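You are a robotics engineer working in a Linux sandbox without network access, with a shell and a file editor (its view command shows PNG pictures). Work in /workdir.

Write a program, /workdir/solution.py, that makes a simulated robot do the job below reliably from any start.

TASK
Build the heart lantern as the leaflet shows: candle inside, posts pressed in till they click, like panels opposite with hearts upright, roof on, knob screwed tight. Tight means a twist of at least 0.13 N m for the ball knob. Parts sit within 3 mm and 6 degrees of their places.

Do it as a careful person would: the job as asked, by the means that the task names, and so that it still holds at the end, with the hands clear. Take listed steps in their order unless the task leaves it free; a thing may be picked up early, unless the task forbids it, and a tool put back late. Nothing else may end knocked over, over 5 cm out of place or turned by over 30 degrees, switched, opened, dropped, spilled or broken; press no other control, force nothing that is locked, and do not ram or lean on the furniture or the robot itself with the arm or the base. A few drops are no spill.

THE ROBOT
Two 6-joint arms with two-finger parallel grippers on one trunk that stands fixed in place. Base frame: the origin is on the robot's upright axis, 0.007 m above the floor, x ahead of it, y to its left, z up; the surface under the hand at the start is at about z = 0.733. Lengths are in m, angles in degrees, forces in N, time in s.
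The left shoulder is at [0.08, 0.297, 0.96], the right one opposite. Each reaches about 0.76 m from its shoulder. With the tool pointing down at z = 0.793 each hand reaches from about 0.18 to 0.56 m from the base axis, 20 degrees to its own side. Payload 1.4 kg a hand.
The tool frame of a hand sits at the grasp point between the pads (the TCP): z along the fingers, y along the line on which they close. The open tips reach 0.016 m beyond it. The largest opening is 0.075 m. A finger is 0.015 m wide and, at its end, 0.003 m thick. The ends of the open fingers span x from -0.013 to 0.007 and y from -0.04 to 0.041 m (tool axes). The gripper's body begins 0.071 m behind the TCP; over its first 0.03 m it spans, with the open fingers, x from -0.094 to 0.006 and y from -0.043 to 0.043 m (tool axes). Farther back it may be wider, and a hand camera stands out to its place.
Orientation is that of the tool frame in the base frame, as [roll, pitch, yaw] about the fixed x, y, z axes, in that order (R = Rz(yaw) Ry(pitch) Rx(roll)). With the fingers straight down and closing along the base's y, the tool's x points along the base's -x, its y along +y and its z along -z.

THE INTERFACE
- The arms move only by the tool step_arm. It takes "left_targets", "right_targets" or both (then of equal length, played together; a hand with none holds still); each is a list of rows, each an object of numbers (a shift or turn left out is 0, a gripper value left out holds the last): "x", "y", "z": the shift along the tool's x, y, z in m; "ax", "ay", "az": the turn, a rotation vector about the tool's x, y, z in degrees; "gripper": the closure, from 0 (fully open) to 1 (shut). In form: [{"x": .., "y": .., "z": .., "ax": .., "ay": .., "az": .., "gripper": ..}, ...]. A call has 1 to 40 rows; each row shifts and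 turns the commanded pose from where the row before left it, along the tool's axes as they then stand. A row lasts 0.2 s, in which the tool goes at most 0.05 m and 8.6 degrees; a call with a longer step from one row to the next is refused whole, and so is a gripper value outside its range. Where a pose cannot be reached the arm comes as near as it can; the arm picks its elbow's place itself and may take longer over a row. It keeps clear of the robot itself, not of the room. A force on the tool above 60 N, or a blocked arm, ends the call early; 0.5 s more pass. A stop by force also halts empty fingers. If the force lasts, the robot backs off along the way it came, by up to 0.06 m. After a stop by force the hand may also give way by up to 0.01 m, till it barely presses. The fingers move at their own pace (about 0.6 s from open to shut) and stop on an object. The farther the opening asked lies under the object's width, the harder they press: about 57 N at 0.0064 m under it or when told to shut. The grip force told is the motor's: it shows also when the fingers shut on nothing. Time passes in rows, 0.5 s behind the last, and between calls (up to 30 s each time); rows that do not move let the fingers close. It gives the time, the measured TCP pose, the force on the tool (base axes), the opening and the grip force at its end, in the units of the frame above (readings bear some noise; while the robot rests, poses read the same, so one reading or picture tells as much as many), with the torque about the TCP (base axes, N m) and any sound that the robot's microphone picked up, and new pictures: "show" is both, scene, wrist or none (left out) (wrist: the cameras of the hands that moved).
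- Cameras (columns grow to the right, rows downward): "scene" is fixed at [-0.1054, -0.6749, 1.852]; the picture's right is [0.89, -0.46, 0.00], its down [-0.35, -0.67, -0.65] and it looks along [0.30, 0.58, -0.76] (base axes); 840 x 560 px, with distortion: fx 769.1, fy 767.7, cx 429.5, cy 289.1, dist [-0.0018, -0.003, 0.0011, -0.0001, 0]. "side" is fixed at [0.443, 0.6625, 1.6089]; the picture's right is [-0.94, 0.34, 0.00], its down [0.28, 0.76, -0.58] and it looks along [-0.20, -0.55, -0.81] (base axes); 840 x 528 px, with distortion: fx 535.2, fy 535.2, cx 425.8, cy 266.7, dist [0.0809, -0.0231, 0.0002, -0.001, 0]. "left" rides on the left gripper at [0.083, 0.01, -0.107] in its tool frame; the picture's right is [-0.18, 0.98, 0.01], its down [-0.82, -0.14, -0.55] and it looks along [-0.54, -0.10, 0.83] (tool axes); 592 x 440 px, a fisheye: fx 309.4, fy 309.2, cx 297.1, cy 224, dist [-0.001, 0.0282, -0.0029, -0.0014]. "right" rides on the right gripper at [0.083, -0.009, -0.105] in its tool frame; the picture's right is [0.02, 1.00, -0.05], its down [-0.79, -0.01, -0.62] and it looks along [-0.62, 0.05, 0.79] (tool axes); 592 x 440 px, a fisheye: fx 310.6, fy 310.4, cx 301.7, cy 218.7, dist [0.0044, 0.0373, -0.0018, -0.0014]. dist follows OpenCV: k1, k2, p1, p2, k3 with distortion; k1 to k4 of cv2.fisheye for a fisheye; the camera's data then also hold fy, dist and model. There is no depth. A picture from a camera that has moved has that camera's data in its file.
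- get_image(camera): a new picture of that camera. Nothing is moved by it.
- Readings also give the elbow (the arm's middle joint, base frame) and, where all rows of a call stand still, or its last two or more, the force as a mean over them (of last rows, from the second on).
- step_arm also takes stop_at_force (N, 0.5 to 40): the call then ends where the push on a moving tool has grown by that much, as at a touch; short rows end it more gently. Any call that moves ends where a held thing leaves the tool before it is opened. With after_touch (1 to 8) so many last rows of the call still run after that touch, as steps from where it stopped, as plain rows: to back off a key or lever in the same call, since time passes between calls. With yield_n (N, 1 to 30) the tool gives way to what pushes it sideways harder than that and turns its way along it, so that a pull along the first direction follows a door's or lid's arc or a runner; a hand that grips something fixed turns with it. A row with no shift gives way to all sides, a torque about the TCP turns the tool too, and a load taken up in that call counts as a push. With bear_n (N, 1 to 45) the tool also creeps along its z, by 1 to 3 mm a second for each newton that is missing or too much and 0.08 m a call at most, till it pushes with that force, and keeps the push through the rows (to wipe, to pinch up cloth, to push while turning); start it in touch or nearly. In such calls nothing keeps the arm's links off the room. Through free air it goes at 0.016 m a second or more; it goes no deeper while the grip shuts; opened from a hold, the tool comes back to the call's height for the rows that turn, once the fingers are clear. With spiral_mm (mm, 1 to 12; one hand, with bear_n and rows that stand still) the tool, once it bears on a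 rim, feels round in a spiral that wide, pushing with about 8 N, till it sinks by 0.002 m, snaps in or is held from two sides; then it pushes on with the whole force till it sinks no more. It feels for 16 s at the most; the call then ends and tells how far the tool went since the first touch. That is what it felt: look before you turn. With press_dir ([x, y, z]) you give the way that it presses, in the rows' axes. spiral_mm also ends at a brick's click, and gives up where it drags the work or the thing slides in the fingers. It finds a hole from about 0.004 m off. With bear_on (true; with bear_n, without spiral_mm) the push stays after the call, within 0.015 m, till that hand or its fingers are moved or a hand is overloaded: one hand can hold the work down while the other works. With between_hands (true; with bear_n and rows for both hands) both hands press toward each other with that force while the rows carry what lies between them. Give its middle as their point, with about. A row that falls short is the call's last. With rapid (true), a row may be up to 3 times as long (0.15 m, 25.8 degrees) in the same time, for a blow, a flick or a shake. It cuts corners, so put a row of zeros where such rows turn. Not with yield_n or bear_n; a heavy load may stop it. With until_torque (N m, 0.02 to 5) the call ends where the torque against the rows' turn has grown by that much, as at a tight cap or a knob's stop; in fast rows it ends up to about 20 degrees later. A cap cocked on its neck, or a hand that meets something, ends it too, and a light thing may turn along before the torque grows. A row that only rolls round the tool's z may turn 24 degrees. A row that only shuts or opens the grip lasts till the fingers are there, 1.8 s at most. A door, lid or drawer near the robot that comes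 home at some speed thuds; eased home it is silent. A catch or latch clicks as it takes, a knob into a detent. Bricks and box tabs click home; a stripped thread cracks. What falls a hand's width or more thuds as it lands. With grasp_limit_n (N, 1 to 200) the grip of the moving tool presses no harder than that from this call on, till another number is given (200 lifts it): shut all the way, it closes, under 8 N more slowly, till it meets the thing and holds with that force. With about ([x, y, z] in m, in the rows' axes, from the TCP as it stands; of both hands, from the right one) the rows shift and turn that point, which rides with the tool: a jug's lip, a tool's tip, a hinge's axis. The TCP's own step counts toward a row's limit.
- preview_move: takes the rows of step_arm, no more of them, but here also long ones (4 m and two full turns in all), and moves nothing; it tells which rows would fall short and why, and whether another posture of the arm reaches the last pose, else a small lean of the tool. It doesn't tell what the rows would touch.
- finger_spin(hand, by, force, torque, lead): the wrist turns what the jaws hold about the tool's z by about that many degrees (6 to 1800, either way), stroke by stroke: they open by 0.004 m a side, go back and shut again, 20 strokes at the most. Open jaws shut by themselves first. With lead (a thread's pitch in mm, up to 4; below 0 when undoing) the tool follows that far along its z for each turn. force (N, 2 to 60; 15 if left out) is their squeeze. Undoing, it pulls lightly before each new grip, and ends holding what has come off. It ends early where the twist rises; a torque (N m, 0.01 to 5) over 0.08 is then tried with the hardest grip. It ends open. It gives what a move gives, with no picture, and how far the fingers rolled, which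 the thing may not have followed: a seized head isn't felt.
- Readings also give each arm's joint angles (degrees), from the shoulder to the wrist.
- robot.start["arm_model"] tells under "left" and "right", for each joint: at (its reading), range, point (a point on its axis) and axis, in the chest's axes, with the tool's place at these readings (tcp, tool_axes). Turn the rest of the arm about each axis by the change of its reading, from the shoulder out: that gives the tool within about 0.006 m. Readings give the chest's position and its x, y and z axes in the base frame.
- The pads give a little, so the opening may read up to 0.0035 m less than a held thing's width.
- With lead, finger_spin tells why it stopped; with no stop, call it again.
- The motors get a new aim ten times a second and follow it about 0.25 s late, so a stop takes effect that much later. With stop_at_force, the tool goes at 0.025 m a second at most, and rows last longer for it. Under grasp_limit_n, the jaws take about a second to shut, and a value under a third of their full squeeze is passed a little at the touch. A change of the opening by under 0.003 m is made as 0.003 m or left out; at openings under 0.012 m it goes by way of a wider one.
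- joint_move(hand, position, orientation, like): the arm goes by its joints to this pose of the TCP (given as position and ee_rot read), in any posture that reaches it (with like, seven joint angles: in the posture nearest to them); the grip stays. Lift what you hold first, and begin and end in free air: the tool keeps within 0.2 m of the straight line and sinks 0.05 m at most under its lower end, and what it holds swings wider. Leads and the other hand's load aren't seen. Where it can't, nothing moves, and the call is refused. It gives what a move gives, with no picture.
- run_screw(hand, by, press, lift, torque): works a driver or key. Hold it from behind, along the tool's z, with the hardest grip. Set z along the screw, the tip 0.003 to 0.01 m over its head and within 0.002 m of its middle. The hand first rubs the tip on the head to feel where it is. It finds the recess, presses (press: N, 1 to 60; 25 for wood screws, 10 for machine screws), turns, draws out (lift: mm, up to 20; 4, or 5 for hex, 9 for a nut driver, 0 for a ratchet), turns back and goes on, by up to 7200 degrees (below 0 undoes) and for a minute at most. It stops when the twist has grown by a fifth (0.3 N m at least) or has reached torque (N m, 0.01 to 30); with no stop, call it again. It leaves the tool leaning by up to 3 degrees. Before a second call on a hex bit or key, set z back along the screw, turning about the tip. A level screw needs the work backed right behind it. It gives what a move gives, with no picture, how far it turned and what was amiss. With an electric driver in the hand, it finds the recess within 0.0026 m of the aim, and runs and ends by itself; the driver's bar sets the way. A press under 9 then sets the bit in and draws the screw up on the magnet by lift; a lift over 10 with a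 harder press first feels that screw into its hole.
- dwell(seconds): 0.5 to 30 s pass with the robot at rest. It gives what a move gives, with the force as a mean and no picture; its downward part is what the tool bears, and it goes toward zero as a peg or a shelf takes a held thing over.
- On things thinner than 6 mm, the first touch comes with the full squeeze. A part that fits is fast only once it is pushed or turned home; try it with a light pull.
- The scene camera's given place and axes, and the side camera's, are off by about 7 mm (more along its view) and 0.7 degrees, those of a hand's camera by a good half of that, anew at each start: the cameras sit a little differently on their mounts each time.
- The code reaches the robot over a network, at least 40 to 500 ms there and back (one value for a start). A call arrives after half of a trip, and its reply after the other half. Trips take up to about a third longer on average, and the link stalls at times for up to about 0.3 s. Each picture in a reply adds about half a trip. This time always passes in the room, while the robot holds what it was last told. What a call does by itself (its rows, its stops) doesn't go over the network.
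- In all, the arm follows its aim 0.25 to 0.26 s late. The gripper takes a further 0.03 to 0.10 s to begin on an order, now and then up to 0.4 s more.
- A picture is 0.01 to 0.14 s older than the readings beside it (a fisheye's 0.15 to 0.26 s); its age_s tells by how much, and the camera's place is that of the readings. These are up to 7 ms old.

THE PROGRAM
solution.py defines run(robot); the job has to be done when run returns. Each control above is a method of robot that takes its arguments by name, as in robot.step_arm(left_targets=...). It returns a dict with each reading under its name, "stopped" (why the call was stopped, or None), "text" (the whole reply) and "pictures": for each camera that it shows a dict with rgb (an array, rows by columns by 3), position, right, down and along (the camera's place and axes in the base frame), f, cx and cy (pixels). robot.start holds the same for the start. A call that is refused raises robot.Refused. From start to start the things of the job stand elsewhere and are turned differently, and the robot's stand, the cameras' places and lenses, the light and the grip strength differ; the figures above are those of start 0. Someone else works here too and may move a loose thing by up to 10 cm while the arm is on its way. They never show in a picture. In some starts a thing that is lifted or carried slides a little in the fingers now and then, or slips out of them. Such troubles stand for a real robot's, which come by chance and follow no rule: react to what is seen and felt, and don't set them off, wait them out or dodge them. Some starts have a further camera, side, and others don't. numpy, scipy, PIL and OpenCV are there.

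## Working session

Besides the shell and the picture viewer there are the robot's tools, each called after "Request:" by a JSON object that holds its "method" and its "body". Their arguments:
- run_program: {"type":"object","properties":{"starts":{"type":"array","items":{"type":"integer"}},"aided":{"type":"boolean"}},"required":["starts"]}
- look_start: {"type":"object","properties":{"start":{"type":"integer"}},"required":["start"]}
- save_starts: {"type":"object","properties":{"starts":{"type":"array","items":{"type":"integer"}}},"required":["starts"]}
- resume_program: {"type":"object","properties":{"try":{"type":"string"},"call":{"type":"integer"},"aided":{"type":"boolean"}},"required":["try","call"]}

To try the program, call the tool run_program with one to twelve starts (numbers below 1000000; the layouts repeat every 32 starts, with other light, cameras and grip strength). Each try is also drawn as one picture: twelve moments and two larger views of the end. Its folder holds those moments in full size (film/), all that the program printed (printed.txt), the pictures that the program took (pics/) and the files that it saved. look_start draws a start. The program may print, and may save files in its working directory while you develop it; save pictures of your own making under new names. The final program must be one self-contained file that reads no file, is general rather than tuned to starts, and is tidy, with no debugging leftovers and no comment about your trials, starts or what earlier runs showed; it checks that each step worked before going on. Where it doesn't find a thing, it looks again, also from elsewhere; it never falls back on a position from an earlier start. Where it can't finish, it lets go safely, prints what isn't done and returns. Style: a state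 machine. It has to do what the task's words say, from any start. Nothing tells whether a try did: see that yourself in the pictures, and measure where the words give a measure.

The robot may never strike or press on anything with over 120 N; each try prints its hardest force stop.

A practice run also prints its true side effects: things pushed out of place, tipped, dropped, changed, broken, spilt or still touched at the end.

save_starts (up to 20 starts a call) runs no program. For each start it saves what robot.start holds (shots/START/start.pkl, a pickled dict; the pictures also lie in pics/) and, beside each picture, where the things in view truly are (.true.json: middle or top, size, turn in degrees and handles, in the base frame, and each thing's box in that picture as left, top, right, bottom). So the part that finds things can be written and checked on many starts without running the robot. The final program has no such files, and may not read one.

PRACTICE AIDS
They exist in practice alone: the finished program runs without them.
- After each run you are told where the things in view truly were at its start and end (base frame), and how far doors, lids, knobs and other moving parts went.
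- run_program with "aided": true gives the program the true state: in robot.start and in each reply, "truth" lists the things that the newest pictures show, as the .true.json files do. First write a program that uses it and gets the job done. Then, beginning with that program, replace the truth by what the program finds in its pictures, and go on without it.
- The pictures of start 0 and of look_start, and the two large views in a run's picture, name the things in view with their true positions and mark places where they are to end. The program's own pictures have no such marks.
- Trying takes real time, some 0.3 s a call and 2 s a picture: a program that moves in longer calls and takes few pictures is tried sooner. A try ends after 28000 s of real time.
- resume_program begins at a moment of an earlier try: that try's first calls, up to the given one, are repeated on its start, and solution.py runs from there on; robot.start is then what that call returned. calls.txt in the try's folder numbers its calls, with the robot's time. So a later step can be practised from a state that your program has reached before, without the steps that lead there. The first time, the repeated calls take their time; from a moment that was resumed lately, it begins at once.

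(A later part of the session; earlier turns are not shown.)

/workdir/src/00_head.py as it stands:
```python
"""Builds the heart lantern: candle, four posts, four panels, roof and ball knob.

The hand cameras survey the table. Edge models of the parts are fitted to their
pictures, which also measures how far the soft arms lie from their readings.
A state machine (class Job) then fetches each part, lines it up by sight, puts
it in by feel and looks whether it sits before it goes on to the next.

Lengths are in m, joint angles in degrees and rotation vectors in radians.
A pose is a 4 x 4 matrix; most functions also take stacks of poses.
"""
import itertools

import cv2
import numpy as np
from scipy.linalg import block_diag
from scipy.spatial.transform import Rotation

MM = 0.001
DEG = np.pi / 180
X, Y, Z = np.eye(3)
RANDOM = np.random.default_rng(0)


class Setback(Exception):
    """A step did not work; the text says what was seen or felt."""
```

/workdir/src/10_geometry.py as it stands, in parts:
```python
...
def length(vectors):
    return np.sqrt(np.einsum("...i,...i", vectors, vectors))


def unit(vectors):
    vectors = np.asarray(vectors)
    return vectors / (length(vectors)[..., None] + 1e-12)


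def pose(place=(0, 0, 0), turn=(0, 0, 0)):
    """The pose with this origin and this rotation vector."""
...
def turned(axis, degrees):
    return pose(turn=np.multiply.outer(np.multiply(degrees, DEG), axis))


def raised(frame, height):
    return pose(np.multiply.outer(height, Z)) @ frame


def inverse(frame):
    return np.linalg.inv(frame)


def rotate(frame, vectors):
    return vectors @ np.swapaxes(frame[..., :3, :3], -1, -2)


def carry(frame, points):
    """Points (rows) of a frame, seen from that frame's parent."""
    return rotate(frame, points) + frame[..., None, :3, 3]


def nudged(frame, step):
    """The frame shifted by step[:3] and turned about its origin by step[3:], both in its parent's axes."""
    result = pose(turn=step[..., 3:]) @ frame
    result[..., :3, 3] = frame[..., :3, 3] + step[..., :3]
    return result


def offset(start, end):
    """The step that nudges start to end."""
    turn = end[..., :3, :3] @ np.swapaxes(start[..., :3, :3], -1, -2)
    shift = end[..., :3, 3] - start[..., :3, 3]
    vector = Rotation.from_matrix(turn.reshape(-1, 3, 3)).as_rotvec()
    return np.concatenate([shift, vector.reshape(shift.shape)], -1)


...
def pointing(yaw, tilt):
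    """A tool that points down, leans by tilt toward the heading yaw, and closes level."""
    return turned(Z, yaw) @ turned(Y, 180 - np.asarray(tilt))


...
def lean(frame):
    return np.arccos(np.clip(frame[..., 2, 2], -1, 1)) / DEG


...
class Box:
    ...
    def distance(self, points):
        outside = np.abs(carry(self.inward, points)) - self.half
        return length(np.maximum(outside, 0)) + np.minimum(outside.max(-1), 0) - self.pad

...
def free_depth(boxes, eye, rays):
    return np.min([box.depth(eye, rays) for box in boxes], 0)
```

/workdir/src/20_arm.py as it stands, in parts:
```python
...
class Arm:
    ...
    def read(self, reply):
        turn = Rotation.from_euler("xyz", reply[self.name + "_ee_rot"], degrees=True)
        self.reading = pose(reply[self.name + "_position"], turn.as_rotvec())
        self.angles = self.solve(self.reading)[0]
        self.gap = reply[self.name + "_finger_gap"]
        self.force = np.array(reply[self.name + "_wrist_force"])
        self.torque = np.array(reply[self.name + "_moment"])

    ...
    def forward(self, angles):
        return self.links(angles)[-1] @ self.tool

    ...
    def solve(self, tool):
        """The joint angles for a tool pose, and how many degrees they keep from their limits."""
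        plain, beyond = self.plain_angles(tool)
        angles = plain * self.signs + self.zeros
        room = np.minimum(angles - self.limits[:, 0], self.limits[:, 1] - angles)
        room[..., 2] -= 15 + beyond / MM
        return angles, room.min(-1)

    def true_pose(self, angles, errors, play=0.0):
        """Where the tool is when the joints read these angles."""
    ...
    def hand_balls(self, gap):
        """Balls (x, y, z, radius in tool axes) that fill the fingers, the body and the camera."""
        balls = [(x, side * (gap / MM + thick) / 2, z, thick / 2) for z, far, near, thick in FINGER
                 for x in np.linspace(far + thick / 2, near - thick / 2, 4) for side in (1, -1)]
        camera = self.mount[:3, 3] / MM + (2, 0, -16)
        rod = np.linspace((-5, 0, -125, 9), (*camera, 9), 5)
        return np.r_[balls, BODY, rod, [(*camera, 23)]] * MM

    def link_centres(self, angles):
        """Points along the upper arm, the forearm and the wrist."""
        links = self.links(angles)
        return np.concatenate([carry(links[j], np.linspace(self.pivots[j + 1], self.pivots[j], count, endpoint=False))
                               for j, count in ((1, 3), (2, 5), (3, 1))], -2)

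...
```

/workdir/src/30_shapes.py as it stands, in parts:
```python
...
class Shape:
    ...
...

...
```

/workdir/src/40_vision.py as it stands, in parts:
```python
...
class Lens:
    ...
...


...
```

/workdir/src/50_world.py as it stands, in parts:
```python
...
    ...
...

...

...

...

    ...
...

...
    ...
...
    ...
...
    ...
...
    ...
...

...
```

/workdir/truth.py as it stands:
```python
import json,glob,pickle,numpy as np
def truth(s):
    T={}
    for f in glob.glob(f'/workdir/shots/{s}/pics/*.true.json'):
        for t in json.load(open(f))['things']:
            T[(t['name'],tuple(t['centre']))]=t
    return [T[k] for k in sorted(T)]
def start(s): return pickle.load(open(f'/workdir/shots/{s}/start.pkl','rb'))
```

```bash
            solids += [((far, side * gap / MM / 2, z), (near, side * (gap / MM / 2 + thick), end)) for side in (1, -1)]
        camera = self.mount[:3, 3] / MM
        solids += [(camera - (14, 15, 31), camera + (17, 15, 1)), ((-16, -10, -132), (camera[0], 10, -120))]
        boxes = [Box(tool, *np.multiply(solid, MM), pad) for solid in solids]
        half = np.full(3, 0.7 * LINK_RADIUS)
        return boxes + [Box(pose(centre), -half, half, pad + 0.2 * LINK_RADIUS) for centre in self.link_centres(angles)]
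E
cat > src/30_shapes.py <<'E'
# ---------------------------------------------------------------- shapes

SIDES = ((X, Y), (Y, -X), (-X, -Y), (-Y, X))
# The kit's measures in mm; each kit is some percent larger or smaller as a whole.
BASE_HALF, BASE_TOP, RING_RADIUS, RING_TOP, SOCKET_SPAN = 68, 24, 27, 31, 50
TENON, POST_TOP, PANEL_TOP, ROOF_TOP, STUD_TOP, KNOB_MIDDLE = 12, 132, 117, 61.5, 72, 12.65


def compass(count):
    return turned(Z, np.arange(count) * 360 / count)[:, :3, 0]


class Shape:
    """What a kind of part looks like, in mm about the middle of its foot.

    edges: rows of point, direction, the normals of two faces, radius and straightness;
        with a radius, the edge is the outline of a cylinder (straight) or a ball about the point.
    patches: for each colour, rows of point and normal.
    core: points that show a colour however the part is turned.
    """

    def __init__(self, name, period, pad=0):
        self.name, self.period, self.pad = name, period, pad
        self.edges, self.patches, self.core, self.solids = np.zeros((0, 14)), {}, [], []

    def edge(self, point, direction, face, other_face, radius=0, straight=0):
        self.edges = np.vstack([self.edges, np.r_[point, direction, face, other_face, radius, straight]])

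    def line(self, start, end, face, other_face, count):
        for point in np.linspace(start, end, count + 2)[1:-1]:
            self.edge(point, unit(end - start), face, other_face)

    def circle(self, radius, z, face, count, rim=False):
        for out in compass(count):
            self.edge(out * radius + Z * z, np.cross(Z, out), face, out if rim else face)

    def block(self, half_x, half_y, low, high, counts, middle=(0, 0, 0)):
        half = np.array([half_x, half_y, 0])
        for (out, along), count in zip(SIDES, counts[1::-1] * 2):
            first, second = middle + (out - along) * half, middle + (out + along) * half
            self.line(first + Z * high, second + Z * high, Z, out, count)
            self.line(first + Z * low, second + Z * low, -Z, out, count // 2)
            self.line(second + Z * low, second + Z * high, out, along, counts[2])
        self.solids.append((middle - half + Z * low, middle + half + Z * high))

    def patch(self, colour, points, normals):
        rows = np.hstack(np.broadcast_arrays(np.atleast_2d(points), normals))
        self.patches[colour] = np.vstack([self.patches.get(colour, np.zeros((0, 6))), rows])


def base_shape():
    shape = Shape("base", 90)
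    shape.block(BASE_HALF, BASE_HALF, 0, BASE_TOP, (22, 22, 3))
    for out, along in SIDES:
        socket = (out + along) * SOCKET_SPAN + Z * BASE_TOP
        for u, v in SIDES:
            shape.line(socket + (u - v) * 6.5, socket + (u + v) * 6.5, Z, Z, 2)
        shape.patch("wood", [out * 63 + along * k + Z * BASE_TOP for k in (-30, 0, 30, 63)], Z)
    shape.circle(RING_RADIUS - 3, RING_TOP, Z, 24)
    shape.circle(RING_RADIUS, RING_TOP, Z, 24)
    shape.patch("brass", compass(8) * (RING_RADIUS - 1.5) + Z * RING_TOP, Z)
    shape.core = [("wood", out * 56 + Z * BASE_TOP) for out in compass(8)] + [("wood", Z * BASE_TOP)]
    return shape


def candle_shape():
    shape = Shape("candle", 0, pad=6)
    shape.circle(22, 56.2, Z, 36, rim=True)
    shape.circle(22, 0, -Z, 36, rim=True)
    for z, way in grid(np.linspace(6, 50, 10), (1, -1)):
        shape.edge(Z * z, Z * way, Z, Z, 22, 1)
    shape.patch("cream", compass(8) * 17 + Z * 56, Z)
    for z in (14, 42):
        shape.patch("cream", compass(8) * 22 + Z * z, compass(8))
    shape.core = [("cream", Z * z) for z in (10, 25)] + [("cream", out * 15 + Z * 48) for out in compass(4)]
    shape.solids = [((-15.5, -15.5, 1), (15.5, 15.5, 55)), ((-3, -3, 55), (3, 3, 78))]
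    return shape


def post_shape():
    shape = Shape("post", 90)
    low, top = Z * TENON, Z * POST_TOP
    for out, along in SIDES:
        shape.line((out + along) * 10 + low, (out + along) * 10 + top, out, along, 14)
        shape.line(out * 4.8 - along * 3 + top, out * 4.8 + along * 3 + top, Z, Z, 1)
        for way in (along, -along):
            lip, corner = out * 10 + way * 3, (out + way) * 10
            shape.line(lip + low, lip + top, out, out, 7)
            shape.line(lip + top, corner + top, Z, out, 2)
            shape.line(lip + low, corner + low, -Z, out, 2)
            shape.line(lip + top, lip - out * 5.2 + top, Z, Z, 1)
            shape.patch("wood", [out * 10 + way * 6 + Z * z for z in (20, 75, 127)], out)
        shape.patch("wood", (out + along) * 6 + top, Z)
    shape.core = [("wood", Z * z) for z in (25, 60, 95, 125)]
    shape.solids = [((-10, -10, TENON), (10, 10, POST_TOP)), ((-6, -6, 0), (6, 6, TENON))]
    return shape


def panel_shape(colour, hearts):
    """hearts: the x and z of each cut-out's tip, and its half width."""
    shape = Shape(colour + " panel", 180)
    shape.block(44, 2, 0, PANEL_TOP, (18, 1, 14))
    for face in (Y, -Y):
        for x, z, half in hearts:
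            t = np.outer(np.linspace(0.8, 2.3, half // 4), (1, -1)).reshape(-1, 1) + (0, 0.01)
            height = 17 + 13 * np.cos(t) - 5 * np.cos(2 * t) - 2 * np.cos(3 * t) - np.cos(4 * t)
            curve = np.stack([x + half * np.sin(t) ** 3, 0 * t, z + half * height / 16], -1) + face * 2
            for point, further in curve:
                shape.edge(point, unit(further - point), face, face)
        shape.patch(colour, np.r_[grid((-36, -12, 12, 36), (0,), (110,)), grid((-36, 36), (0,), (28, 62)),
                                  grid((-24, 0, 24), (0,), (100,))] + face * 2, face)
    shape.patch("wood", grid((-36, -18, 0, 18, 36), (0,), (PANEL_TOP,)), Z)
    shape.core = [(colour, Z * z) for z in (98, 104, 110)] + [("wood", Z * PANEL_TOP)]
    return shape


def roof_shape():
    shape = Shape("roof", 90)
    shape.block(70.8, 70.8, 2, 15, (22, 22, 1))
    shape.block(18, 18, 39.7, ROOF_TOP, (6, 6, 3))
    for out, along in SIDES:
        slope = unit(out + 2 * Z)
        shape.line((out - along) * 65 + Z * 15, (out + along) * 65 + Z * 15, slope, slope, 14)
        shape.patch("slate", [out * 52 + along * k + Z * 22 for k in (-40, 0, 40)], slope)
        shape.patch("wood", [out * 68 + along * k + Z * 15 for k in (-35, 35)], Z)
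        shape.patch("wood", (out + along) * 11 + Z * ROOF_TOP, Z)
        shape.core += [("slate", out * 48 + Z * 24), ("wood", out * 11 + Z * 58)]
    shape.solids += [((-half, -half, 15), (half, half, 15 + (65 - half) * 0.52)) for half in (30, 42, 54)]
    shape.solids.append(((-2, -2, ROOF_TOP), (2, 2, STUD_TOP)))
    return shape


def knob_shape():
    shape = Shape("knob", 0, pad=6)
    ways = unit(np.delete(grid(*[(-1, 0, 1)] * 3), 13, 0))
    for way in ways:
        shape.edge(Z * KNOB_MIDDLE, way, Z, Z, 15)
    shape.patch("red", ways * 12 + Z * KNOB_MIDDLE, ways)
    shape.core = [("red", Z * 9)]
    shape.solids = [((-8, -8, 5), (8, 8, 21))]
    return shape


def post_rack_shape():
    shape = Shape("post rack", 180)
    shape.block(115, 30, 0, 21, (26, 8, 2))
    shape.patch("pine", grid((-108, -60, 0, 60, 108), (-22, 22), (21,)), Z)
    shape.core = [("pine", out * 14 + Z * 21) for out in compass(4)]
    return shape


def panel_rack_shape():
    shape = Shape("panel rack", 180)
    shape.block(100, 55, 0, 8, (20, 12, 0))
    for slot, side in grid((-82.5, -27.5, 27.5, 82.5), (-8, 8)):
        for out in (X, -X):
            rib = X * (slot + side) + out * 5 + Z * 28
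            shape.line(rib - Y * 55, rib + Y * 55, Z, out, 5)
        shape.patch("pine", grid((slot + side,), (-50, 50), (28,)), Z)
        shape.solids.append(((slot + side - 5, -55, 8), (slot + side + 5, 55, 28)))
    shape.core = [("pine", out * 50 + Z * 15) for out in compass(8)]
    return shape


def finger_shape():
    """The outline of the wide open fingers as their own camera sees it, in tool axes."""
    shape = Shape("fingers", 0)
    far = np.c_[(-9.9, -13.4, -17.9, -21.9, -25.8, -29.6, -33.5, -37.4, -41.3), np.zeros(9),
                (11, 7, 2, -4, -10, -16, -22, -28, -34)]
    back = np.c_[np.full(13, 6), (3.1, 3.8, 4.7, 5.5, 6.4, 7.4, 9.7, 12.2, 14.7, 17.2, 19.7, 22.1, 23.2),
                 (12, 8, 3, -2, -7, -12, -18, -24, -30, -36, -42, -48, -54)]
    for outline, side in itertools.product((far, back), (1, -1)):
        points = (outline + Y * FULL_GAP / MM / 2) * (1, side, 1)
        for point, direction in zip(points, unit(np.gradient(points, axis=0))):
            shape.edge(point, direction, X, X)
    return shape


BASE, CANDLE, POST, ROOF, KNOB = base_shape(), candle_shape(), post_shape(), roof_shape(), knob_shape()
PINK_PANEL = panel_shape("pink", [(-18, 69, 14), (18, 69, 14), (0, 28.5, 14)])
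GREY_PANEL = panel_shape("grey", [(0, 30.5, 28)])
PANELS = (PINK_PANEL, GREY_PANEL)
POST_RACK, PANEL_RACK, FINGERS = post_rack_shape(), panel_rack_shape(), finger_shape()
E
cat > src/40_vision.py <<'E'
# ---------------------------------------------------------------- seeing

# Colours: log(red / green) and log(blue / green) after white balance, their spreads,
# and the least log brightness against the picture's usual one.
COLOURS = {"board": (-0.075, 0.105, 0.04, 0.04, -0.9), "wood": (0.35, -0.3, 0.1, 0.17, -3),
           "pine": (0.125, -0.21, 0.05, 0.09, -0.9), "cream": (0.045, -0.12, 0.05, 0.07, -0.4),
           "pink": (0.55, 0.18, 0.15, 0.12, -3), "grey": (0.07, -0.02, 0.08, 0.05, -1.1),
           "slate": (0.01, 0.05, 0.045, 0.045, -0.6), "red": (1.25, 0, 0.33, 0.3, -3),
           "brass": (0.2, -0.65, 0.12, 0.25, -0.6)}
WIDEST_VIEW = 58 * DEG
COARSE = 4


class Lens:
    """A hand camera's fisheye."""

    def __init__(self, camera):
        self.focal = np.float32([camera["f"], camera["fy"]])
        self.centre = np.float32([camera["cx"], camera["cy"]])
        self.bend = np.float32([*camera["dist"][::-1], 1])
        self.size = np.array(camera["rgb"].shape[1::-1])
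        columns, rows = (np.arange(0, count, COARSE) + (COARSE - 1) / 2 for count in self.size)
        flat = (np.stack(np.meshgrid(columns, rows), -1) - self.centre) / self.focal
        angle = length(flat)
        for _ in range(8):
            angle = length(flat) / np.polyval(self.bend, angle ** 2)
        self.coarse_rays = np.dstack([unit(flat) * np.sin(angle)[..., None], np.cos(angle)])

    def pixels(self, points):
        """Where points given in the camera's axes appear."""
        radius = np.hypot(points[..., 0], points[..., 1]) + 1e-9
        angle = np.arctan2(radius, points[..., 2])
        gain = angle * np.polyval(self.bend, np.minimum(angle ** 2, 2.5)) / radius
        return points[..., :2] * gain[..., None] * self.focal + self.centre

    def shows(self, points, pixels):
        column, row = pixels[..., 0], pixels[..., 1]
        return ((column > 4) & (column < self.size[0] - 5) & (row > 4) & (row < self.size[1] - 5)
                & (points[..., 2] > np.cos(WIDEST_VIEW) * length(points)))


class Picture:
    """A hand camera's picture. The World sets where it was taken from and what blocks its view."""

    def __init__(self, arm, rgb):
        self.arm, self.lens, self.rgb = arm, arm.lens, rgb
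        self.camera = arm.mount
        self.depth = np.full(self.lens.coarse_rays.shape[:2], np.inf)
        soft = cv2.GaussianBlur(rgb.astype(np.float32), (0, 0), 1.1)
        dx, dy = cv2.Sobel(soft, -1, 1, 0) / 8, cv2.Sobel(soft, -1, 0, 1) / 8
        xx, yy, xy = (cv2.GaussianBlur(np.einsum("...i,...i", *pair), (0, 0), 0.8)
                      for pair in ((dx, dx), (dy, dy), (dx, dy)))
        noise = 4 + 4 * np.median(xx + yy)
        self.grain = (np.dstack([yy - xx, -2 * xy]) / (xx + yy + noise)[..., None] * 127).astype(np.int8)
        red, green, blue = cv2.split(np.log(soft + 4))
        tint = np.dstack([red - green, blue - green, green])
        plain = tint[::4, ::4][(green[::4, ::4] > 3.3) & (np.abs(tint[::4, ::4, :2]).max(-1) < 0.25)]
        if len(plain):
            tint -= np.r_[np.median(plain[:, :2], 0), np.percentile(plain[:, 2], 60)]
        self.tint = tint.astype(np.float16)

    def sample(self, image, points):
        """The image's values at points in the camera's axes, their pixels, and which are in sight."""
        pixels = self.lens.pixels(points)
        seen = self.lens.shows(points, pixels)
        column, row = (((pixels[..., k] + 0.5) * seen).astype(np.intp) for k in (0, 1))
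        seen &= self.depth[row // COARSE, column // COARSE] > length(points) - 6 * MM
        return image[row, column].astype(np.float32), pixels, seen

    def colour_match(self, colour, points):
        tint, _, seen = self.sample(self.tint, points)
        red, blue, red_spread, blue_spread, darkest = COLOURS[colour]
        miss = (((tint[..., 0] - red) / red_spread) ** 2 + ((tint[..., 1] - blue) / blue_spread) ** 2
                + (np.minimum(tint[..., 2] - darkest, 0) / 0.15) ** 2)
        return 1 / (1 + (miss / 3) ** 2), seen

    def edge_match(self, points, directions):
        grain, pixels, seen = self.sample(self.grain, points)
        u, v = np.moveaxis(unit(self.lens.pixels(points + directions * MM) - pixels), -1, 0)
        return (grain[..., 0] * (u * u - v * v) + grain[..., 1] * 2 * u * v) / 127, seen

    def nearest_edges(self, pixels, normals, reach):
        """How far along each normal the likeliest edge lies, in pixels, and its contrast."""
        steps = np.arange(-reach - 2, reach + 2.01, 0.5)
        across = pixels[:, None] + normals[:, None] * steps[:, None]
        along = (normals[:, ::-1] * (1, -1))[:, None]
        profile = np.mean([cv2.remap(self.rgb, (across + along * k).astype(np.float32), None, cv2.INTER_CUBIC,
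                                     borderMode=cv2.BORDER_REPLICATE) for k in (-1.5, -0.5, 0.5, 1.5)], 0)
        kernel = np.array([[-0.4, -1, -0.9, 0, 0.9, 1, 0.4]]) / 4.1
        contrast, slope = (length(cv2.filter2D(values, -1, kernel, borderType=cv2.BORDER_REPLICATE))
                           for values in (profile, (profile / 100) ** 2.2))
        before, here, after = slope[:, 2:-4], slope[:, 3:-3], slope[:, 4:-2]
        steps, contrast = steps[3:-3], contrast[:, 3:-3] * ((here >= before) & (here > after))
        best = np.arange(len(pixels)), (np.sqrt(contrast) * np.exp(-(steps / reach) ** 2)).argmax(1)
        between = (before[best] - after[best]) / (before[best] - 2 * here[best] + after[best] - 1e-9) / 4
        return steps[best[1]] + np.clip(between, -1, 1), contrast[best]


def outline(edges, scale, frames):
    """Edge points and directions of a shape posed in a camera's axes, and which of them face it."""
    edges, frames = edges.astype(np.float32), frames.astype(np.float32)
    size = np.float32(scale * MM)
    points, directions = carry(frames, edges[:, :3] * size), rotate(frames, edges[:, 3:6])
    eye = -np.einsum("...ij,...i", frames[..., :3, :3], frames[..., :3, 3])
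    heights = [eye @ normals.T - (edges[:, :3] * normals).sum(1) * size for normals in (edges[:, 6:9], edges[:, 9:12])]
    facing = np.maximum(*heights) > 0.15 * length(points)
    curved = edges[:, 12] > 0
    if curved.any():
        radius, middle, axis = edges[curved, 12] * size, points[..., curved, :], directions[..., curved, :]
        sideways = np.cross(axis, middle)
        distance = np.where(edges[curved, 13] > 0, length(sideways), length(middle))
        facing[..., curved] = length(sideways) > 1.5 * radius
        widening = np.maximum(1 - (radius / (distance + 1e-9)) ** 2, 0.1) ** -0.5
        points[..., curved, :] += unit(sideways) * (radius * widening)[..., None]
    return points, directions, facing


def likeness(shape, scale, frames, pictures, thin=1):
    """For each pose, from 0 to 1: how well the pictures show the shape's edges and colours there."""
    sums = np.zeros((2, 2, len(frames)))
    for picture in pictures:
        local = (inverse(picture.camera) @ frames).astype(np.float32)
        points, directions, facing = outline(shape.edges[::thin], scale, local)
        match, seen = picture.edge_match(points, directions)
        sums[0] += (match * (seen & facing)).sum(1) * thin, (seen & facing).sum(1) * thin
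        for colour, patches in shape.patches.items():
            points = carry(local, np.float32(patches[:, :3] * scale * MM))
            match, seen = picture.colour_match(colour, points)
            seen &= (rotate(local, np.float32(patches[:, 3:])) * unit(points)).sum(-1) < -0.15
            sums[1] += (match * seen).sum(1), seen.sum(1)
    doubt = np.sqrt(len(pictures))
    return (sums[0, 0] / (sums[0, 1] + 4 * doubt) + sums[1, 0] / (sums[1, 1] + doubt)) / 2


def search(shape, scale, seeds, steps, pictures, rounds=7):
    """The likeliest pose near the seeds and its likeness; steps is the spread of the first round."""
    frames, thin = seeds, 1 + 2 * (len(shape.edges) > 100)
    for count in range(rounds):
        best = frames[np.argsort(-likeness(shape, scale, frames, pictures, thin))[:max(24 >> count, 4)]]
        jitter = RANDOM.standard_normal((240, 6)) @ steps.T * 0.7 ** count
        frames = np.r_[best, nudged(np.resize(best, (240, 4, 4)), jitter)]
    scores = likeness(shape, scale, frames, pictures)
    return frames[scores.argmax()], scores.max()


def colour_share(colour, points, pictures):
    """For each point, the share of the pictures that show this colour there."""
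    total = count = 0
    for picture in pictures:
        match, seen = picture.colour_match(colour, np.float32(carry(inverse(picture.camera), points)))
        total, count = total + match * seen, count + seen
    return total / (count + 0.4 * np.sqrt(len(pictures)))


def detect(shape, scale, spots, pictures, tilt=0.0):
    """The likeliest pose of a shape that stands on one of the spots, and its likeness."""
    shares = 0
    for count, (colour, point) in enumerate(shape.core, 1):
        shares = shares + colour_share(colour, spots + point * scale * MM, pictures)
        keep = np.argsort(-shares)[:160 if count == len(shape.core) else 6000]
        spots, shares = spots[keep], shares[keep]
    seeds = (pose(spots)[:, None] @ turned(Z, np.arange(0, shape.period or 1, 10))).reshape(-1, 4, 4)
    return search(shape, scale, seeds, spread((3, 3, 2), (tilt, tilt, 4)), pictures)
E
cat > src/50_world.py <<'E'
# ---------------------------------------------------------------- what is known

KIT = (BASE, CANDLE, *[POST] * 4, *PANELS * 2, ROOF, KNOB, POST_RACK, PANEL_RACK)
TABLE = grid(np.arange(0.13, 0.76, 0.005), np.arange(-0.66, 0.66, 0.005), (0,))
PLATFORM = Box(pose(), (-0.1, -0.41, 0.6), (0.175, 0.41, 0.89))
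TRUNK = Box(pose(), (-0.11, -0.06, 0.8), (0.02, 0.06, 1.7))
ROUGH_LEVEL = 0.748
RECOGNISED = 0.55


class Part:
    """A thing on the table. Its pose is in the base frame, or in the tool's while a hand holds it."""

    def __init__(self, shape, columns):
        self.shape, self.columns = shape, columns
        self.pose = None
        self.holder = None


class Moment:
    """Pictures, and how both arms stood when they were taken."""

    def __init__(self, arms, pictures):
        self.pictures = pictures
        self.angles = {arm: arm.angles for arm in arms}
        self.gaps = {arm: arm.gap for arm in arms}
        self.play = {arm: np.zeros(6) for arm in arms}


class World:
    """One joint estimate of the kit's scale, the arms' errors and the parts' poses."""

    def __init__(self, arms):
        self.arms = arms
        count = len(ERROR_MEAN)
        self.columns = {arm: slice(1 + k * count, 1 + (k + 1) * count) for k, arm in enumerate(arms)}
        first = 1 + 2 * count
        self.parts = [Part(shape, slice(first + 6 * k, first + 6 * k + 6)) for k, shape in enumerate(KIT)]
        self.base = self.parts[0]
        self.scale = 1.0
        self.errors = {arm: ERROR_MEAN.copy() for arm in arms}
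        self.first_doubt = np.diag(np.r_[0.06, ERROR_SIZE, ERROR_SIZE, np.full(6 * len(KIT), 0.01)] ** 2)
        self.doubt = self.first_doubt.copy()
        self.level = ROUGH_LEVEL
        self.board = None

    def known(self):
        return [part for part in self.parts if part.pose is not None]

    def hand(self, arm, moment=None):
        angles, play = (moment.angles[arm], moment.play[arm]) if moment else (arm.angles, arm.play)
        return arm.true_pose(angles, self.errors[arm], play)

    def place(self, part, moment=None):
        return self.hand(part.holder, moment) @ part.pose if part.holder else part.pose

    def reading_for(self, arm, tool):
        """What the arm has to read for its tool to be truly there."""
        reading = tool
        for _ in range(3):
            angles = arm.solve(reading)[0]
            reading = tool @ inverse(arm.true_pose(angles, self.errors[arm], arm.play)) @ arm.forward(angles)
        return reading

    def put(self, part, frame, steps, holder=None):
        """Takes a part to be at this pose, whatever was known of it."""
        part.pose, part.holder = frame, holder
        self.doubt[part.columns] = self.doubt[:, part.columns] = 0
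        self.loosen(part, steps)

    def loosen(self, part, steps):
        self.doubt[part.columns, part.columns] += steps @ steps.T + 1e-10 * np.eye(6)

    def part_boxes(self, part, frame):
        size = self.scale * MM
        return [Box(frame, *np.multiply(solid, size), part.shape.pad * size) for solid in part.shape.solids]

    def blockers(self, moment, but=None):
        boxes = [PLATFORM]
        for arm in self.arms:
            boxes += arm.boxes(moment.angles[arm], self.hand(arm, moment), moment.gaps[arm])
        for part in self.known():
            if part is not but:
                boxes += self.part_boxes(part, self.place(part, moment))
        return boxes

    def views(self, moments, but=None):
        """The moments' pictures, each with its camera's pose and the depth to all known things but one."""
        for moment in moments:
            boxes = self.blockers(moment, but)
            for picture in moment.pictures:
                picture.camera = self.hand(picture.arm, moment) @ picture.arm.mount
                picture.block(boxes)
        return [picture for moment in moments for picture in moment.pictures]

    def fit(self, moments, reaches=(6, 4, 3, 2, 2), hints=None):
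        """Updates the estimate so that the parts' edges fall on those in the pictures.

        Each round looks for edges within its reach, in pixels. With hints (for each picture,
        a pose in its camera's axes) the base is drawn toward those instead.
        """
        size = len(self.doubt)
        prior = block_diag(np.linalg.inv(self.doubt), np.diag(np.tile(JOINT_PLAY ** -2.0, 2 * len(moments))))
        plays = {key: slice(size + 6 * k, size + 6 * k + 6)
                 for k, key in enumerate(itertools.product(moments, self.arms))}
        moved = np.r_[np.zeros(size), np.concatenate([moment.play[arm] for moment, arm in plays])]
        for reach in reaches:
            curvature, pull = prior.copy(), -prior @ moved
            for moment in moments:
                hands = {arm: self.hand_rates(arm, moment, plays[moment, arm], len(moved)) for arm in self.arms}
                for rates, misses, weights, chain in self.evidence(moment, hands, reach, hints):
                    curvature += chain.T @ (rates.T * weights @ rates) @ chain
                    pull += chain.T @ (rates.T @ (weights * misses))
            step = np.linalg.solve(curvature, pull)
            moved += step
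            self.scale += step[0]
            for arm in self.arms:
                self.errors[arm] = self.errors[arm] + step[self.columns[arm]]
            for part in self.known():
                part.pose = nudged(part.pose, step[part.columns])
            for (moment, arm), columns in plays.items():
                moment.play[arm] = moved[columns].copy()
        self.doubt = np.linalg.inv(curvature)[:size, :size]
        self.doubt = (self.doubt + self.doubt.T) / 2

    def hand_rates(self, arm, moment, play_columns, width):
        """The hand's pose, and its step about the base frame's origin for each unknown."""
        trials = self.errors[arm] + np.r_[np.zeros((1, len(ERROR_MEAN))), np.eye(len(ERROR_MEAN)) * 1e-5]
        tools = arm.true_pose(moment.angles[arm], trials, moment.play[arm])
        rates = np.zeros((6, width))
        rates[:, self.columns[arm]] = lever(tools[0, :3, 3]) @ offset(tools[0], tools[1:]).T / 1e-5
        rates[:, play_columns] = rates[:, self.columns[arm]][:, :6]
        return tools[0], rates

    def evidence(self, moment, hands, reach, hints):
        """For each part in each picture: its edges' misses, and how they hang on the unknowns."""
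        boxes = self.blockers(moment)
        for picture in moment.pictures:
            tool, camera_rates = hands[picture.arm]
            camera, lens, parts = tool @ picture.arm.mount, picture.lens, self.known()
            parents = [hands[part.holder] if part.holder else (pose(), 0) for part in parts]
            outlines = [outline(part.shape.edges, self.scale, inverse(camera) @ parent @ part.pose)
                        for part, (parent, _) in zip(parts, parents)]
            points = np.concatenate([points for points, _, _ in outlines])
            free = free_depth(boxes, camera[:3, 3], rotate(camera, unit(points))) > length(points) - 2 * MM
            free = np.split(free & lens.shows(points, lens.pixels(points)),
                            np.cumsum([len(part.shape.edges) for part in parts]))
            for part, (parent, parent_rates), (points, directions, facing), seen in zip(parts, parents, outlines, free):
                seen = seen & facing
                if seen.sum() < 6:
                    continue
                points, frame = points[seen].astype(float), parent @ part.pose
                pixels = lens.pixels(points)
                normals = unit(lens.pixels(points + directions[seen] * 1e-4) - pixels)[:, ::-1] * (-1, 1)
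                slopes = np.stack([((lens.pixels(points + axis * 1e-5) - pixels) * normals).sum(1) / 1e-5
                                   for axis in camera[:3, :3]], 1)
                if hints:
                    hinted = lens.pixels(outline(part.shape.edges, 1, hints[picture])[0][seen])
                    misses, contrast = ((hinted - pixels) * normals).sum(1), 4
                else:
                    misses, contrast = picture.nearest_edges(pixels, normals, reach)
                weights = (np.minimum(contrast / 10, 1) ** 2 / (1 + (4 * misses / reach) ** 2)
                           / (0.4 ** 2 + (0.4 * MM * length(slopes)) ** 2))
                arms = rotate(frame, part.shape.edges[seen, :3] * MM)
                growth = (carry(camera, points) - frame[:3, 3]) / self.scale
                rates = np.c_[slopes, np.cross(frame[:3, 3] + arms * self.scale, slopes), (growth * slopes).sum(1)]
                chain = np.r_[parent_rates - camera_rates, np.eye(1, camera_rates.shape[1])]
                chain[:6, part.columns] = lever(frame[:3, 3]) @ np.kron(np.eye(2), parent[:3, :3])
                yield rates, misses, weights, chain

    def calibrate(self, moments):
        """Finds the base in each picture by itself, and from that the arms' errors."""
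        found = {}
        for moment in moments:
            picture, = self.views([moment])
            frame = detect(BASE, 1, TABLE + Z * self.level, [picture], tilt=1.5)[0]
            steps = spread(1.5, 1.5)
            steps[:3, 2] = (frame[:3, 3] - picture.camera[:3, 3]) * 0.04
            frame, score = search(BASE, 1, frame[None], steps, [picture])
            if score > RECOGNISED:
                found[moment] = frame
        if len(found) < 4:
            raise Setback("the base is not in sight")
        frames = np.array(list(found.values()))
        middle = frames[length(frames[:, None, :2, 3] - frames[:, :2, 3]).sum(1).argmin()]
        hints = {}
        for moment, frame in found.items():
            if length(frame[:2, 3] - middle[:2, 3]) < 0.08:
                frame = frame @ turned(Z, 90 * np.round((heading(middle) - heading(frame)) / 90))
                hints[moment.pictures[0]] = inverse(moment.pictures[0].camera) @ frame
        moments = [moment for moment in found if moment.pictures[0] in hints]
        self.put(self.base, pose((*middle[:2, 3], self.level)) @ turned(Z, heading(middle)),
                 spread((40, 40, 10), (0, 0, 10)))
        doubt = self.doubt.copy()
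        self.fit(moments, (400, 100, 30, 10, 10), hints)
        self.doubt = doubt.copy()
        self.fit(moments, (8, 5, 3, 2))
        self.doubt = doubt
        self.level = self.base.pose[2, 3]

    def find(self, part, moments, spots=TABLE):
        """Looks for a part that stands loose on one of the spots; tells whether it is there."""
        part.pose = part.holder = None
        spots = spots + Z * (self.level + 8 * MM * (part.shape in (POST, *PANELS)))
        for other in self.known():
            if {part.shape, other.shape}.isdisjoint((POST_RACK, PANEL_RACK)):
                box = self.part_boxes(other, self.place(other))[0]
                spots = spots[box.distance(spots + Z * 10 * MM) > 8 * MM]
        frame, score = detect(part.shape, self.scale, spots, self.views(moments))
        part.score = score
        if score > RECOGNISED:
            tilt = {ROOF: 3, POST: 1, PINK_PANEL: 1, GREY_PANEL: 1, CANDLE: 1}.get(part.shape, 0.1)
            self.put(part, frame, spread(4, (tilt, tilt, 4)))
        return part.pose is not None

    def find_board(self, moments):
        """The board that the kit lies on, as a flat box."""
        blue = colour_share("board", TABLE + Z * self.level, self.views(moments)) > 0.5
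        mask = np.uint8(blue).reshape(len(np.unique(TABLE[:, 0])), -1)
        spots = TABLE[cv2.morphologyEx(mask, cv2.MORPH_OPEN, np.ones((4, 4))).ravel() > 0]
        if len(spots):
            middle, size, angle = cv2.minAreaRect(np.float32(spots[:, :2]))
            half = np.r_[size, 0] / 2
            self.board = Box(pose((*middle, self.level)) @ turned(Z, angle), -half, half)


def calibrate_mount(arm, pictures):
    """Corrects the camera's place on the hand by where it sees the wide open fingers."""
    picture = Picture(arm, np.mean([picture.rgb for picture in pictures], 0).astype(np.uint8))
    steps = spread(3, 0.2, arm.mount[:3, 3])
    frame = search(FINGERS, 1, pose(grid(*[np.arange(-9, 10, 1.5) * MM] * 3)), steps / 4, [picture])[0]

    def pixels(numbers, ahead=0.0):
        points = (FINGERS.edges[:, :3] + FINGERS.edges[:, 3:6] * ahead) * MM
        return arm.lens.pixels(carry(inverse(arm.mount) @ nudged(pose(), steps @ numbers), points))

    numbers = np.linalg.solve(steps, offset(pose(), frame))
    for reach in (4, 3, 2, 2):
        here = pixels(numbers)
        normals = unit(pixels(numbers, 0.1) - here)[:, ::-1] * (-1, 1)
        misses, contrast = picture.nearest_edges(here, normals, reach)
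        weights = 3 * np.minimum(contrast / 10, 1) ** 2 / (1 + (4 * misses / reach) ** 2)
        rates = np.array([((pixels(numbers + step) - here) * normals).sum(1) / 0.01 for step in np.eye(6) * 0.01])
        numbers += np.linalg.solve(rates * weights @ rates.T + np.eye(6), rates @ (weights * misses) - numbers)
    arm.mount = inverse(nudged(pose(), steps @ numbers)) @ arm.mount
E
python3 - <<'E'
import re
p='/workdir/src/40_vision.py'; s=open(p).read()
s=s.replace('''    def sample(self, image, points):''','''    def block(self, boxes):
        """Notes how far the camera sees in each direction before it meets one of the boxes."""
        eye, rays = self.camera[:3, 3], rotate(self.camera, self.lens.coarse_rays.reshape(-1, 3))
        depth = np.full(len(rays), np.inf)
        for box in boxes:
            toward = box.frame[:3, 3] - eye
            clear = toward @ toward - box.half @ box.half
            near = np.flatnonzero(rays @ toward > (np.sqrt(clear) if clear > 0 else -np.inf))
            depth[near] = np.minimum(depth[near], box.depth(eye, rays[near]))
        self.depth = depth.reshape(self.depth.shape)

    def sample(self, image, points):''')
open(p,'w').write(s)
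E
```

```text
/dev/vda        252G  2.9G   79G   4% /
285M	runs
```

```bash
cd /workdir && sed -i 's/^from scipy.spatial.transform import Rotation/from scipy.sparse.csgraph import dijkstra\nfrom scipy.spatial.transform import Rotation/' src/00_head.py && cat > src/60_motion.py <<'E'
# ---------------------------------------------------------------- moving

TRAVEL_ROOM = 0.02
AMPLE_ROOM = 0.03
ARM_TO_ARM = 0.015
# Joint swings (degrees) that shake an arm out of its friction.
SHAKE = np.array([0.6, 1.0, 1.0, 0.9, 0.7, 1.0])


class Mover:
    """Drives the arms around what the World knows of."""

    def __init__(self, robot, world):
        self.robot, self.world = robot, world
        self.text = ""

    def call(self, name, **arguments):
        try:
            reply = getattr(self.robot, name)(**arguments)
        except self.robot.Refused as refusal:
            raise Setback(f"{name} was refused: {refusal}") from refusal
        for arm in self.world.arms:
            arm.read(reply)
        self.text += reply["text"]
        return reply

    def follow(self, arm, commands, gap=None, **options):
        """Leads the arm through these commanded poses; returns why it stopped early, or None."""
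        rows, reached, here = [], [], arm.command
        for command in commands:
            start, step = here, offset(here, command)
            count = int(max(length(step[:3]) / 0.035, length(step[3:]) / (7.5 * DEG))) + 1
            for k in range(1, count + 1):
                local = offset(pose(), inverse(here) @ nudged(start, step * k / count))
                shift, turn = local[:3].round(4), (local[3:] / DEG).round(1)
                rows.append(dict(zip(("x", "y", "z", "ax", "ay", "az"), np.r_[shift, turn].tolist())))
                here = here @ pose(shift, turn * DEG)
                reached.append(here)
        if gap is not None:
            rows[0]["gripper"] = float(np.clip(1 - gap / FULL_GAP, 0, 1))
        for first in range(0, len(rows), 40):
            reply = self.call("step_arm", **{arm.name + "_targets": rows[first:first + 40]}, **options)
            if reply["stopped"]:
                arm.command = arm.reading
                return reply["stopped"]
            arm.command = reached[first:first + 40][-1]
        return None

    def grip(self, arm, gap, **options):
        self.follow(arm, [arm.command] * 3, gap, **options)

    def snapshot(self, *arms):
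        self.call("dwell", seconds=0.5)
        pictures = [Picture(arm, self.robot.get_image(camera=arm.name)["pictures"][arm.name]["rgb"]) for arm in arms]
        return Moment(self.world.arms, pictures)

    def obstacles(self, but=()):
        """Everything in the way but the arms, what they hold, and the given parts."""
        world = self.world
        boxes = [PLATFORM, TRUNK, Box(pose(), (0.1, -1, 0.5), (1.2, 1, world.level))]
        if any(part.pose is None for part in world.parts[:-2]):
            boxes.append(Box(pose(), (0.17, -0.7, 0.5), (0.9, 0.7, world.level + 0.155)))
        for part in world.known():
            if not part.holder and part not in but:
                boxes += world.part_boxes(part, part.pose)
        return boxes

    def other(self, arm):
        return self.world.arms[arm is self.world.arms[0]]

    def arm_boxes(self, arm, angles):
        """An arm in this posture, with what it holds, as an obstacle to the other one."""
        tool = arm.true_pose(angles, self.world.errors[arm])
        boxes = arm.boxes(angles, tool, arm.gap, ARM_TO_ARM)
        for part in self.world.known():
            if part.holder is arm:
                boxes += self.world.part_boxes(part, tool @ part.pose)
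        return boxes

    def load_balls(self, part, frame):
        edges = part.shape.edges[::2]
        size = self.world.scale * MM
        return np.c_[carry(frame, edges[:, :3] * size), edges[:, 12] * size]

    def room(self, arm, angles, balls, boxes, tools=None):
        """For each posture, how far the arm and the balls on its hand keep from the boxes."""
        if tools is None:
            tools = arm.true_pose(angles, self.world.errors[arm])
        links = arm.link_centres(angles)[:, 3:]
        centres = np.concatenate([carry(tools, balls[:, :3]), links], 1)
        radii = np.tile(np.r_[balls[:, 3], np.full(links.shape[1], LINK_RADIUS)], len(angles))
        points = centres.reshape(-1, 3)
        low, high = np.array(points.T - radii - AMPLE_ROOM, order="C"), np.array(points.T + radii + AMPLE_ROOM, order="C")
        room = np.full(len(points), AMPLE_ROOM)
        for box in boxes:
            middle, reach = box.frame[:3, 3:], np.abs(box.frame[:3, :3]) @ box.half[:, None] + box.pad
            near = np.flatnonzero(((high > middle - reach) & (low < middle + reach)).all(0))
            if len(near):
                room[near] = np.minimum(room[near], box.distance(points[near]) - radii[near])
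        return room.reshape(centres.shape[:2]).min(1, initial=AMPLE_ROOM)

    def route(self, arm, goal):
        """Postures that lead from the present one to the goal through free air."""
        other = self.other(arm)
        boxes = self.obstacles() + self.arm_boxes(other, other.angles)
        balls = np.concatenate([arm.hand_balls(arm.gap)] + [self.load_balls(part, part.pose)
                                                            for part in self.world.known() if part.holder is arm])
        ends = np.array([arm.solve(arm.command)[0], goal])
        end_room = self.room(arm, ends, balls, boxes)

        def free(postures):
            needed = (end_room + (length(postures[:, None] - ends) * 0.8 - 2) * MM).min(1)
            return self.room(arm, postures, balls, boxes) > np.minimum(needed, TRAVEL_ROOM)

        def between(first, second):
            return np.linspace(first, second, int(length(second - first) / 2.5) + 2)

        if free(between(*ends)).all():
            return ends
        nodes = np.linspace(*ends, 900) + RANDOM.standard_normal((900, 6)) * RANDOM.uniform(4, 35, (900, 1))
        above = arm.solve(raised(arm.forward(ends)[:, None], np.arange(0.02, 0.17, 0.02)).reshape(-1, 4, 4))[0]
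        nodes = np.clip(np.r_[above, RANDOM.permutation(nodes)], arm.limits[:, 0] + 3, arm.limits[:, 1] - 3)
        nodes = nodes[(np.abs(arm.solve(arm.forward(nodes))[0] - nodes).max(1) < 1) & (nodes[:, 2] > 18)
                      & (lean(arm.forward(nodes)) > 110)]
        nodes = np.r_[ends, nodes[free(nodes)][:120]]
        costs = length(nodes[:, None] - nodes) + 5
        checked = set()
        for _ in range(300):
            following = dijkstra(costs, indices=1, return_predecessors=True)[1]
            if following[0] < 0:
                break
            path = [0]
            while path[-1] != 1:
                path.append(following[path[-1]])
            for a, b in set(itertools.pairwise(path)) - checked:
                if not free(between(nodes[a], nodes[b])).all():
                    costs[a, b] = costs[b, a] = 0
                    break
                checked.add((a, b))
            else:
                return nodes[path]
        raise Setback(f"the {arm.name} arm finds no free way")

    def travel(self, arm, tool):
        """Takes the tool to a true pose, around all that is known."""
        arm.play = np.zeros(6)
        reading = self.world.reading_for(arm, tool)
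        goal = np.clip(arm.solve(reading)[0], arm.limits[:, 0] + 1, arm.limits[:, 1] - 1)
        commands = []
        for first, second in itertools.pairwise(self.route(arm, goal)):
            postures = np.linspace(first, second, int(length(second - first) / 5) + 2)[1:]
            commands += [*arm.forward(postures), arm.forward(second)]
        stopped = self.follow(arm, commands)
        if stopped:
            raise Setback(f"the {arm.name} arm was stopped on its way: {stopped}")
E
cat > src/70_job.py <<'E'
# ---------------------------------------------------------------- the job

# Where the left hand surveys the table from (the right one mirrors it): x, y, z, heading, tilt, roll.
LOOKOUTS = ((0.26, 0.30, 1.00, 0, 4, 0), (0.33, 0.42, 0.99, -40, 22, 15), (0.46, 0.30, 0.99, -15, 22, -25),
            (0.44, 0.16, 0.98, -60, 20, 35), (0.36, 0.03, 1.00, -35, 18, -30), (0.24, 0.06, 0.98, 10, 8, -35),
            (0.27, 0.17, 1.03, -35, 12, 0), (0.27, 0.30, 1.00, -40, 28, 0))


class Job:
    def __init__(self, robot):
        self.arms = [Arm(name, robot.start) for name in ("left", "right")]
        self.world = World(self.arms)
        self.mover = Mover(robot, self.world)

    def tour(self):
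        moments = []
        for arm in self.arms:
            for x, y, z, yaw, tilt, roll in LOOKOUTS:
                self.mover.travel(arm, pose((x, y * arm.side, z)) @ pointing(yaw * arm.side, tilt)
                                  @ turned(Z, roll * arm.side))
                moments.append(self.mover.snapshot(arm))
        return moments

    def digest(self, moments):
        world = self.world
        for arm in self.arms:
            calibrate_mount(arm, [moment.pictures[0] for moment in moments if moment.pictures[0].arm is arm])
        world.calibrate(moments)
        for part in world.parts[1:]:
            world.find(part, moments)
        world.fit(moments, (6, 5, 4, 3, 2, 2))
        world.level = world.base.pose[2, 3]
        world.find_board(moments)


def run(robot):
    job = Job(robot)
    job.moments = job.tour()
    dump(job, "tour.pkl")
E
cat > build.py <<'E'
import glob,sys
s='\n\n'.join(open(f).read() for f in sorted(glob.glob('/workdir/src/*.py')))
open('/workdir/dev/core.py','w').write(s+"\n"+open('/workdir/dev/hook.py').read())
if sys.argv[1:]==['clean']: open('/workdir/solution.py','w').write(s)
elif sys.argv[1:]!=['core']: open('/workdir/solution.py','w').write(s+"\n"+open('/workdir/dev/hook.py').read()+''.join('\n'+open(f).read() for f in sys.argv[1:]))
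E
cat > dev/hook.py <<'E'
# ======== development only
import pickle, os, time, io, traceback
cv2.setNumThreads(1)
np.set_printoptions(precision=2,suppress=True,linewidth=200)
_G=globals()
class _P(pickle.Pickler):
    def persistent_id(s,o):
        if isinstance(o,Rec): return 'ROBOT'
        if isinstance(o,Shape) or (isinstance(o,type) and o.__module__==Job.__module__ and _G.get(o.__name__) is o):
            return [k for k,v in _G.items() if v is o][0]
class _U(pickle.Unpickler):
    def persistent_load(s,k): return _G.get(k)
def dump(o,f):
    with open(f,'wb') as h: _P(h).dump(o)
def load(f): return _U(open(f,'rb')).load()
def say(*a):
    with open('dbg.txt','a') as f: print(f'[{ROBOT.n} {time.process_time():.0f}s]',*a,file=f)
class Rec:
    def __init__(s,robot):
        s.r=robot; s.start=robot.start; s.Refused=robot.Refused; s.n=0; s.f=open('log.pkl','wb'); s.truth=robot.start.get('truth'); s.keep('start',{},s.start)
    def keep(s,name,k,r):
        pickle.dump((name,k,{**r,'pictures':{c:{a:b for a,b in p.items() if a!='rgb'} for c,p in r.get('pictures',{}).items()}}),s.f); s.f.flush()
    def __getattr__(s,name):
        def f(**k):
            s.n+=1
            try: r=getattr(s.r,name)(**k)
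            except s.Refused as e: say('REFUSED',name,e); s.keep(name,k,{}); raise
            s.keep(name,k,r); s.last=r
            if r.get('truth'): s.truth=r['truth']
            if r['stopped']: say('STOP',r['stopped'])
            for l in r['text'].split('\n'):
                if 'sound' in l or 'heard' in l or 'microph' in l: say('SOUND',l)
            return r
        return f
def overlay(world,moment,picture,z=2):
    cam=world.hand(picture.arm,moment)@picture.arm.mount; boxes=world.blockers(moment)
    im=cv2.resize(picture.rgb[:,:,::-1],None,fx=z,fy=z,interpolation=cv2.INTER_CUBIC)
    for part in world.known():
        P,D,ok=outline(part.shape.edges,world.scale,inverse(cam)@world.place(part,moment)); uv=picture.lens.pixels(P)
        ok=ok&picture.lens.shows(P,uv)&(free_depth(boxes,cam[:3,3],rotate(cam,unit(P)))>length(P)-2*MM)
        for p in uv[ok]: cv2.circle(im,tuple((((p+.5)*z-.5)*16).astype(int)),12,(0,255,255) if part.holder else (0,255,0),-1,cv2.LINE_AA,4)
    return im
def mmdeg(v): return np.r_[v[:3]/MM,v[3:]/DEG].round(2)
_run=run
def run(robot):
    _G['ROBOT']=Rec(robot)
    try: _G['_run'](ROBOT)
    except Exception: say(traceback.format_exc()); print(traceback.format_exc()[-600:])
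E
python3 build.py && export OMP_NUM_THREADS=1 OPENBLAS_NUM_THREADS=1 && python3 - <<'E'
import sys; sys.path.insert(0,'/workdir/dev'); sys.path.insert(0,'/workdir')
from core import *
from truth import *
for s in range(32): 
    d=start(s); assert np.allclose(d['chest axes'],np.eye(3),atol=2e-3),s
    a=Arm('left',d); q=a.rest+RANDOM.standard_normal((200,6))*12; e=abs(a.solve(a.forward(q))[0]-q).max(); 
    if s<4 or e>.2: print(s,e,d['chest position'],d['left_position'],d['right_position'],a.lengths*1000)
class R: start=start(0)
j=Job(R)
for arm in j.arms:
    for x, y, z, yaw, tilt, roll in LOOKOUTS:
        T=pose((x, y * arm.side, z)) @ pointing(yaw * arm.side, tilt)@ turned(Z, roll * arm.side); T=j.world.reading_for(arm,T)
        q,m=arm.solve(T); t=time.time(); r=j.mover.route(arm,q); print(q,m.round(),len(r),round(time.time()-t,3),j.mover.room(arm,q[None],arm.hand_balls(.075),j.mover.obstacles())*1000); arm.command=T; arm.angles=q
E
```

```text
0 0.01699481155580429 [-0.0001, 0.0001, 0.9599] [0.3065, 0.2492, 0.9652] [0.2965, -0.4057, 0.9636] [ 19.99 263.98 252.22  74.  ]
1 0.012189242749542473 [-0.0, -0.0, 0.9599] [0.2979, 0.1559, 0.9703] [0.2804, -0.4354, 0.9653] [ 20.04 264.04 252.3   74.04]
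2 0.005860822026420465 [-0.0001, -0.0, 0.9601] [0.2959, 0.4117, 0.9821] [0.3406, -0.289, 0.9813] [ 19.94 263.98 252.18  73.97]
3 0.016877529057339302 [-0.0001, -0.0001, 0.9602] [0.3127, 0.3615, 0.9727] [0.242, -0.3093, 1.0063] [ 19.98 263.96 252.25  74.01]
[  0.03  -8.69 108.29  77.25  90.     0.02] 11.0 2 0.002 [30.]
[-26.87  -0.94 103.42  69.22  70.17 -80.33] 19.0 2 0.003 [30.]
[-3.64 19.27 81.41 59.09 83.12  7.61] 29.0 2 0.002 [30.]
[ 20.8   18.26  84.58  62.08  77.15 -72.38] 26.0 2 0.002 [30.]
[38.72 21.51 75.33 65.73 90.6  33.7 ] 22.0 2 0.002 [30.]
[ 48.1    2.01 102.47  71.82  96.16  92.89] 16.0 2 0.002 [30.]
[31.44 -5.03 97.8  75.9  88.79 -3.39] 12.0 2 0.002 [30.]
[ -7.79 -24.31 120.27  65.11  69.69 -44.27] 23.0 2 0.002 [30.]
[ -0.03  -8.7  108.28  77.26  90.    -0.03] 11.0 2 0.002 [30.]
[-26.93  -0.91 103.38  69.24  70.16 -80.39] 19.0 2 0.002 [30.]
[-3.68 19.26 81.43 59.07 83.11  7.57] 29.0 2 0.002 [30.]
[ 20.76  18.25  84.6   62.07  77.13 -72.43] 26.0 2 0.002 [30.]
[38.7  21.46 75.4  65.69 90.6  33.68] 22.0 2 0.002 [30.]
[ 48.09   1.98 102.49  71.81  96.15  92.88] 16.0 2 0.002 [30.]
[31.39 -5.07 97.83 75.9  88.78 -3.44] 12.0 2 0.002 [30.]
[ -7.87 -24.31 120.25  65.14  69.66 -44.35] 23.0 2 0.002 [30.]
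```

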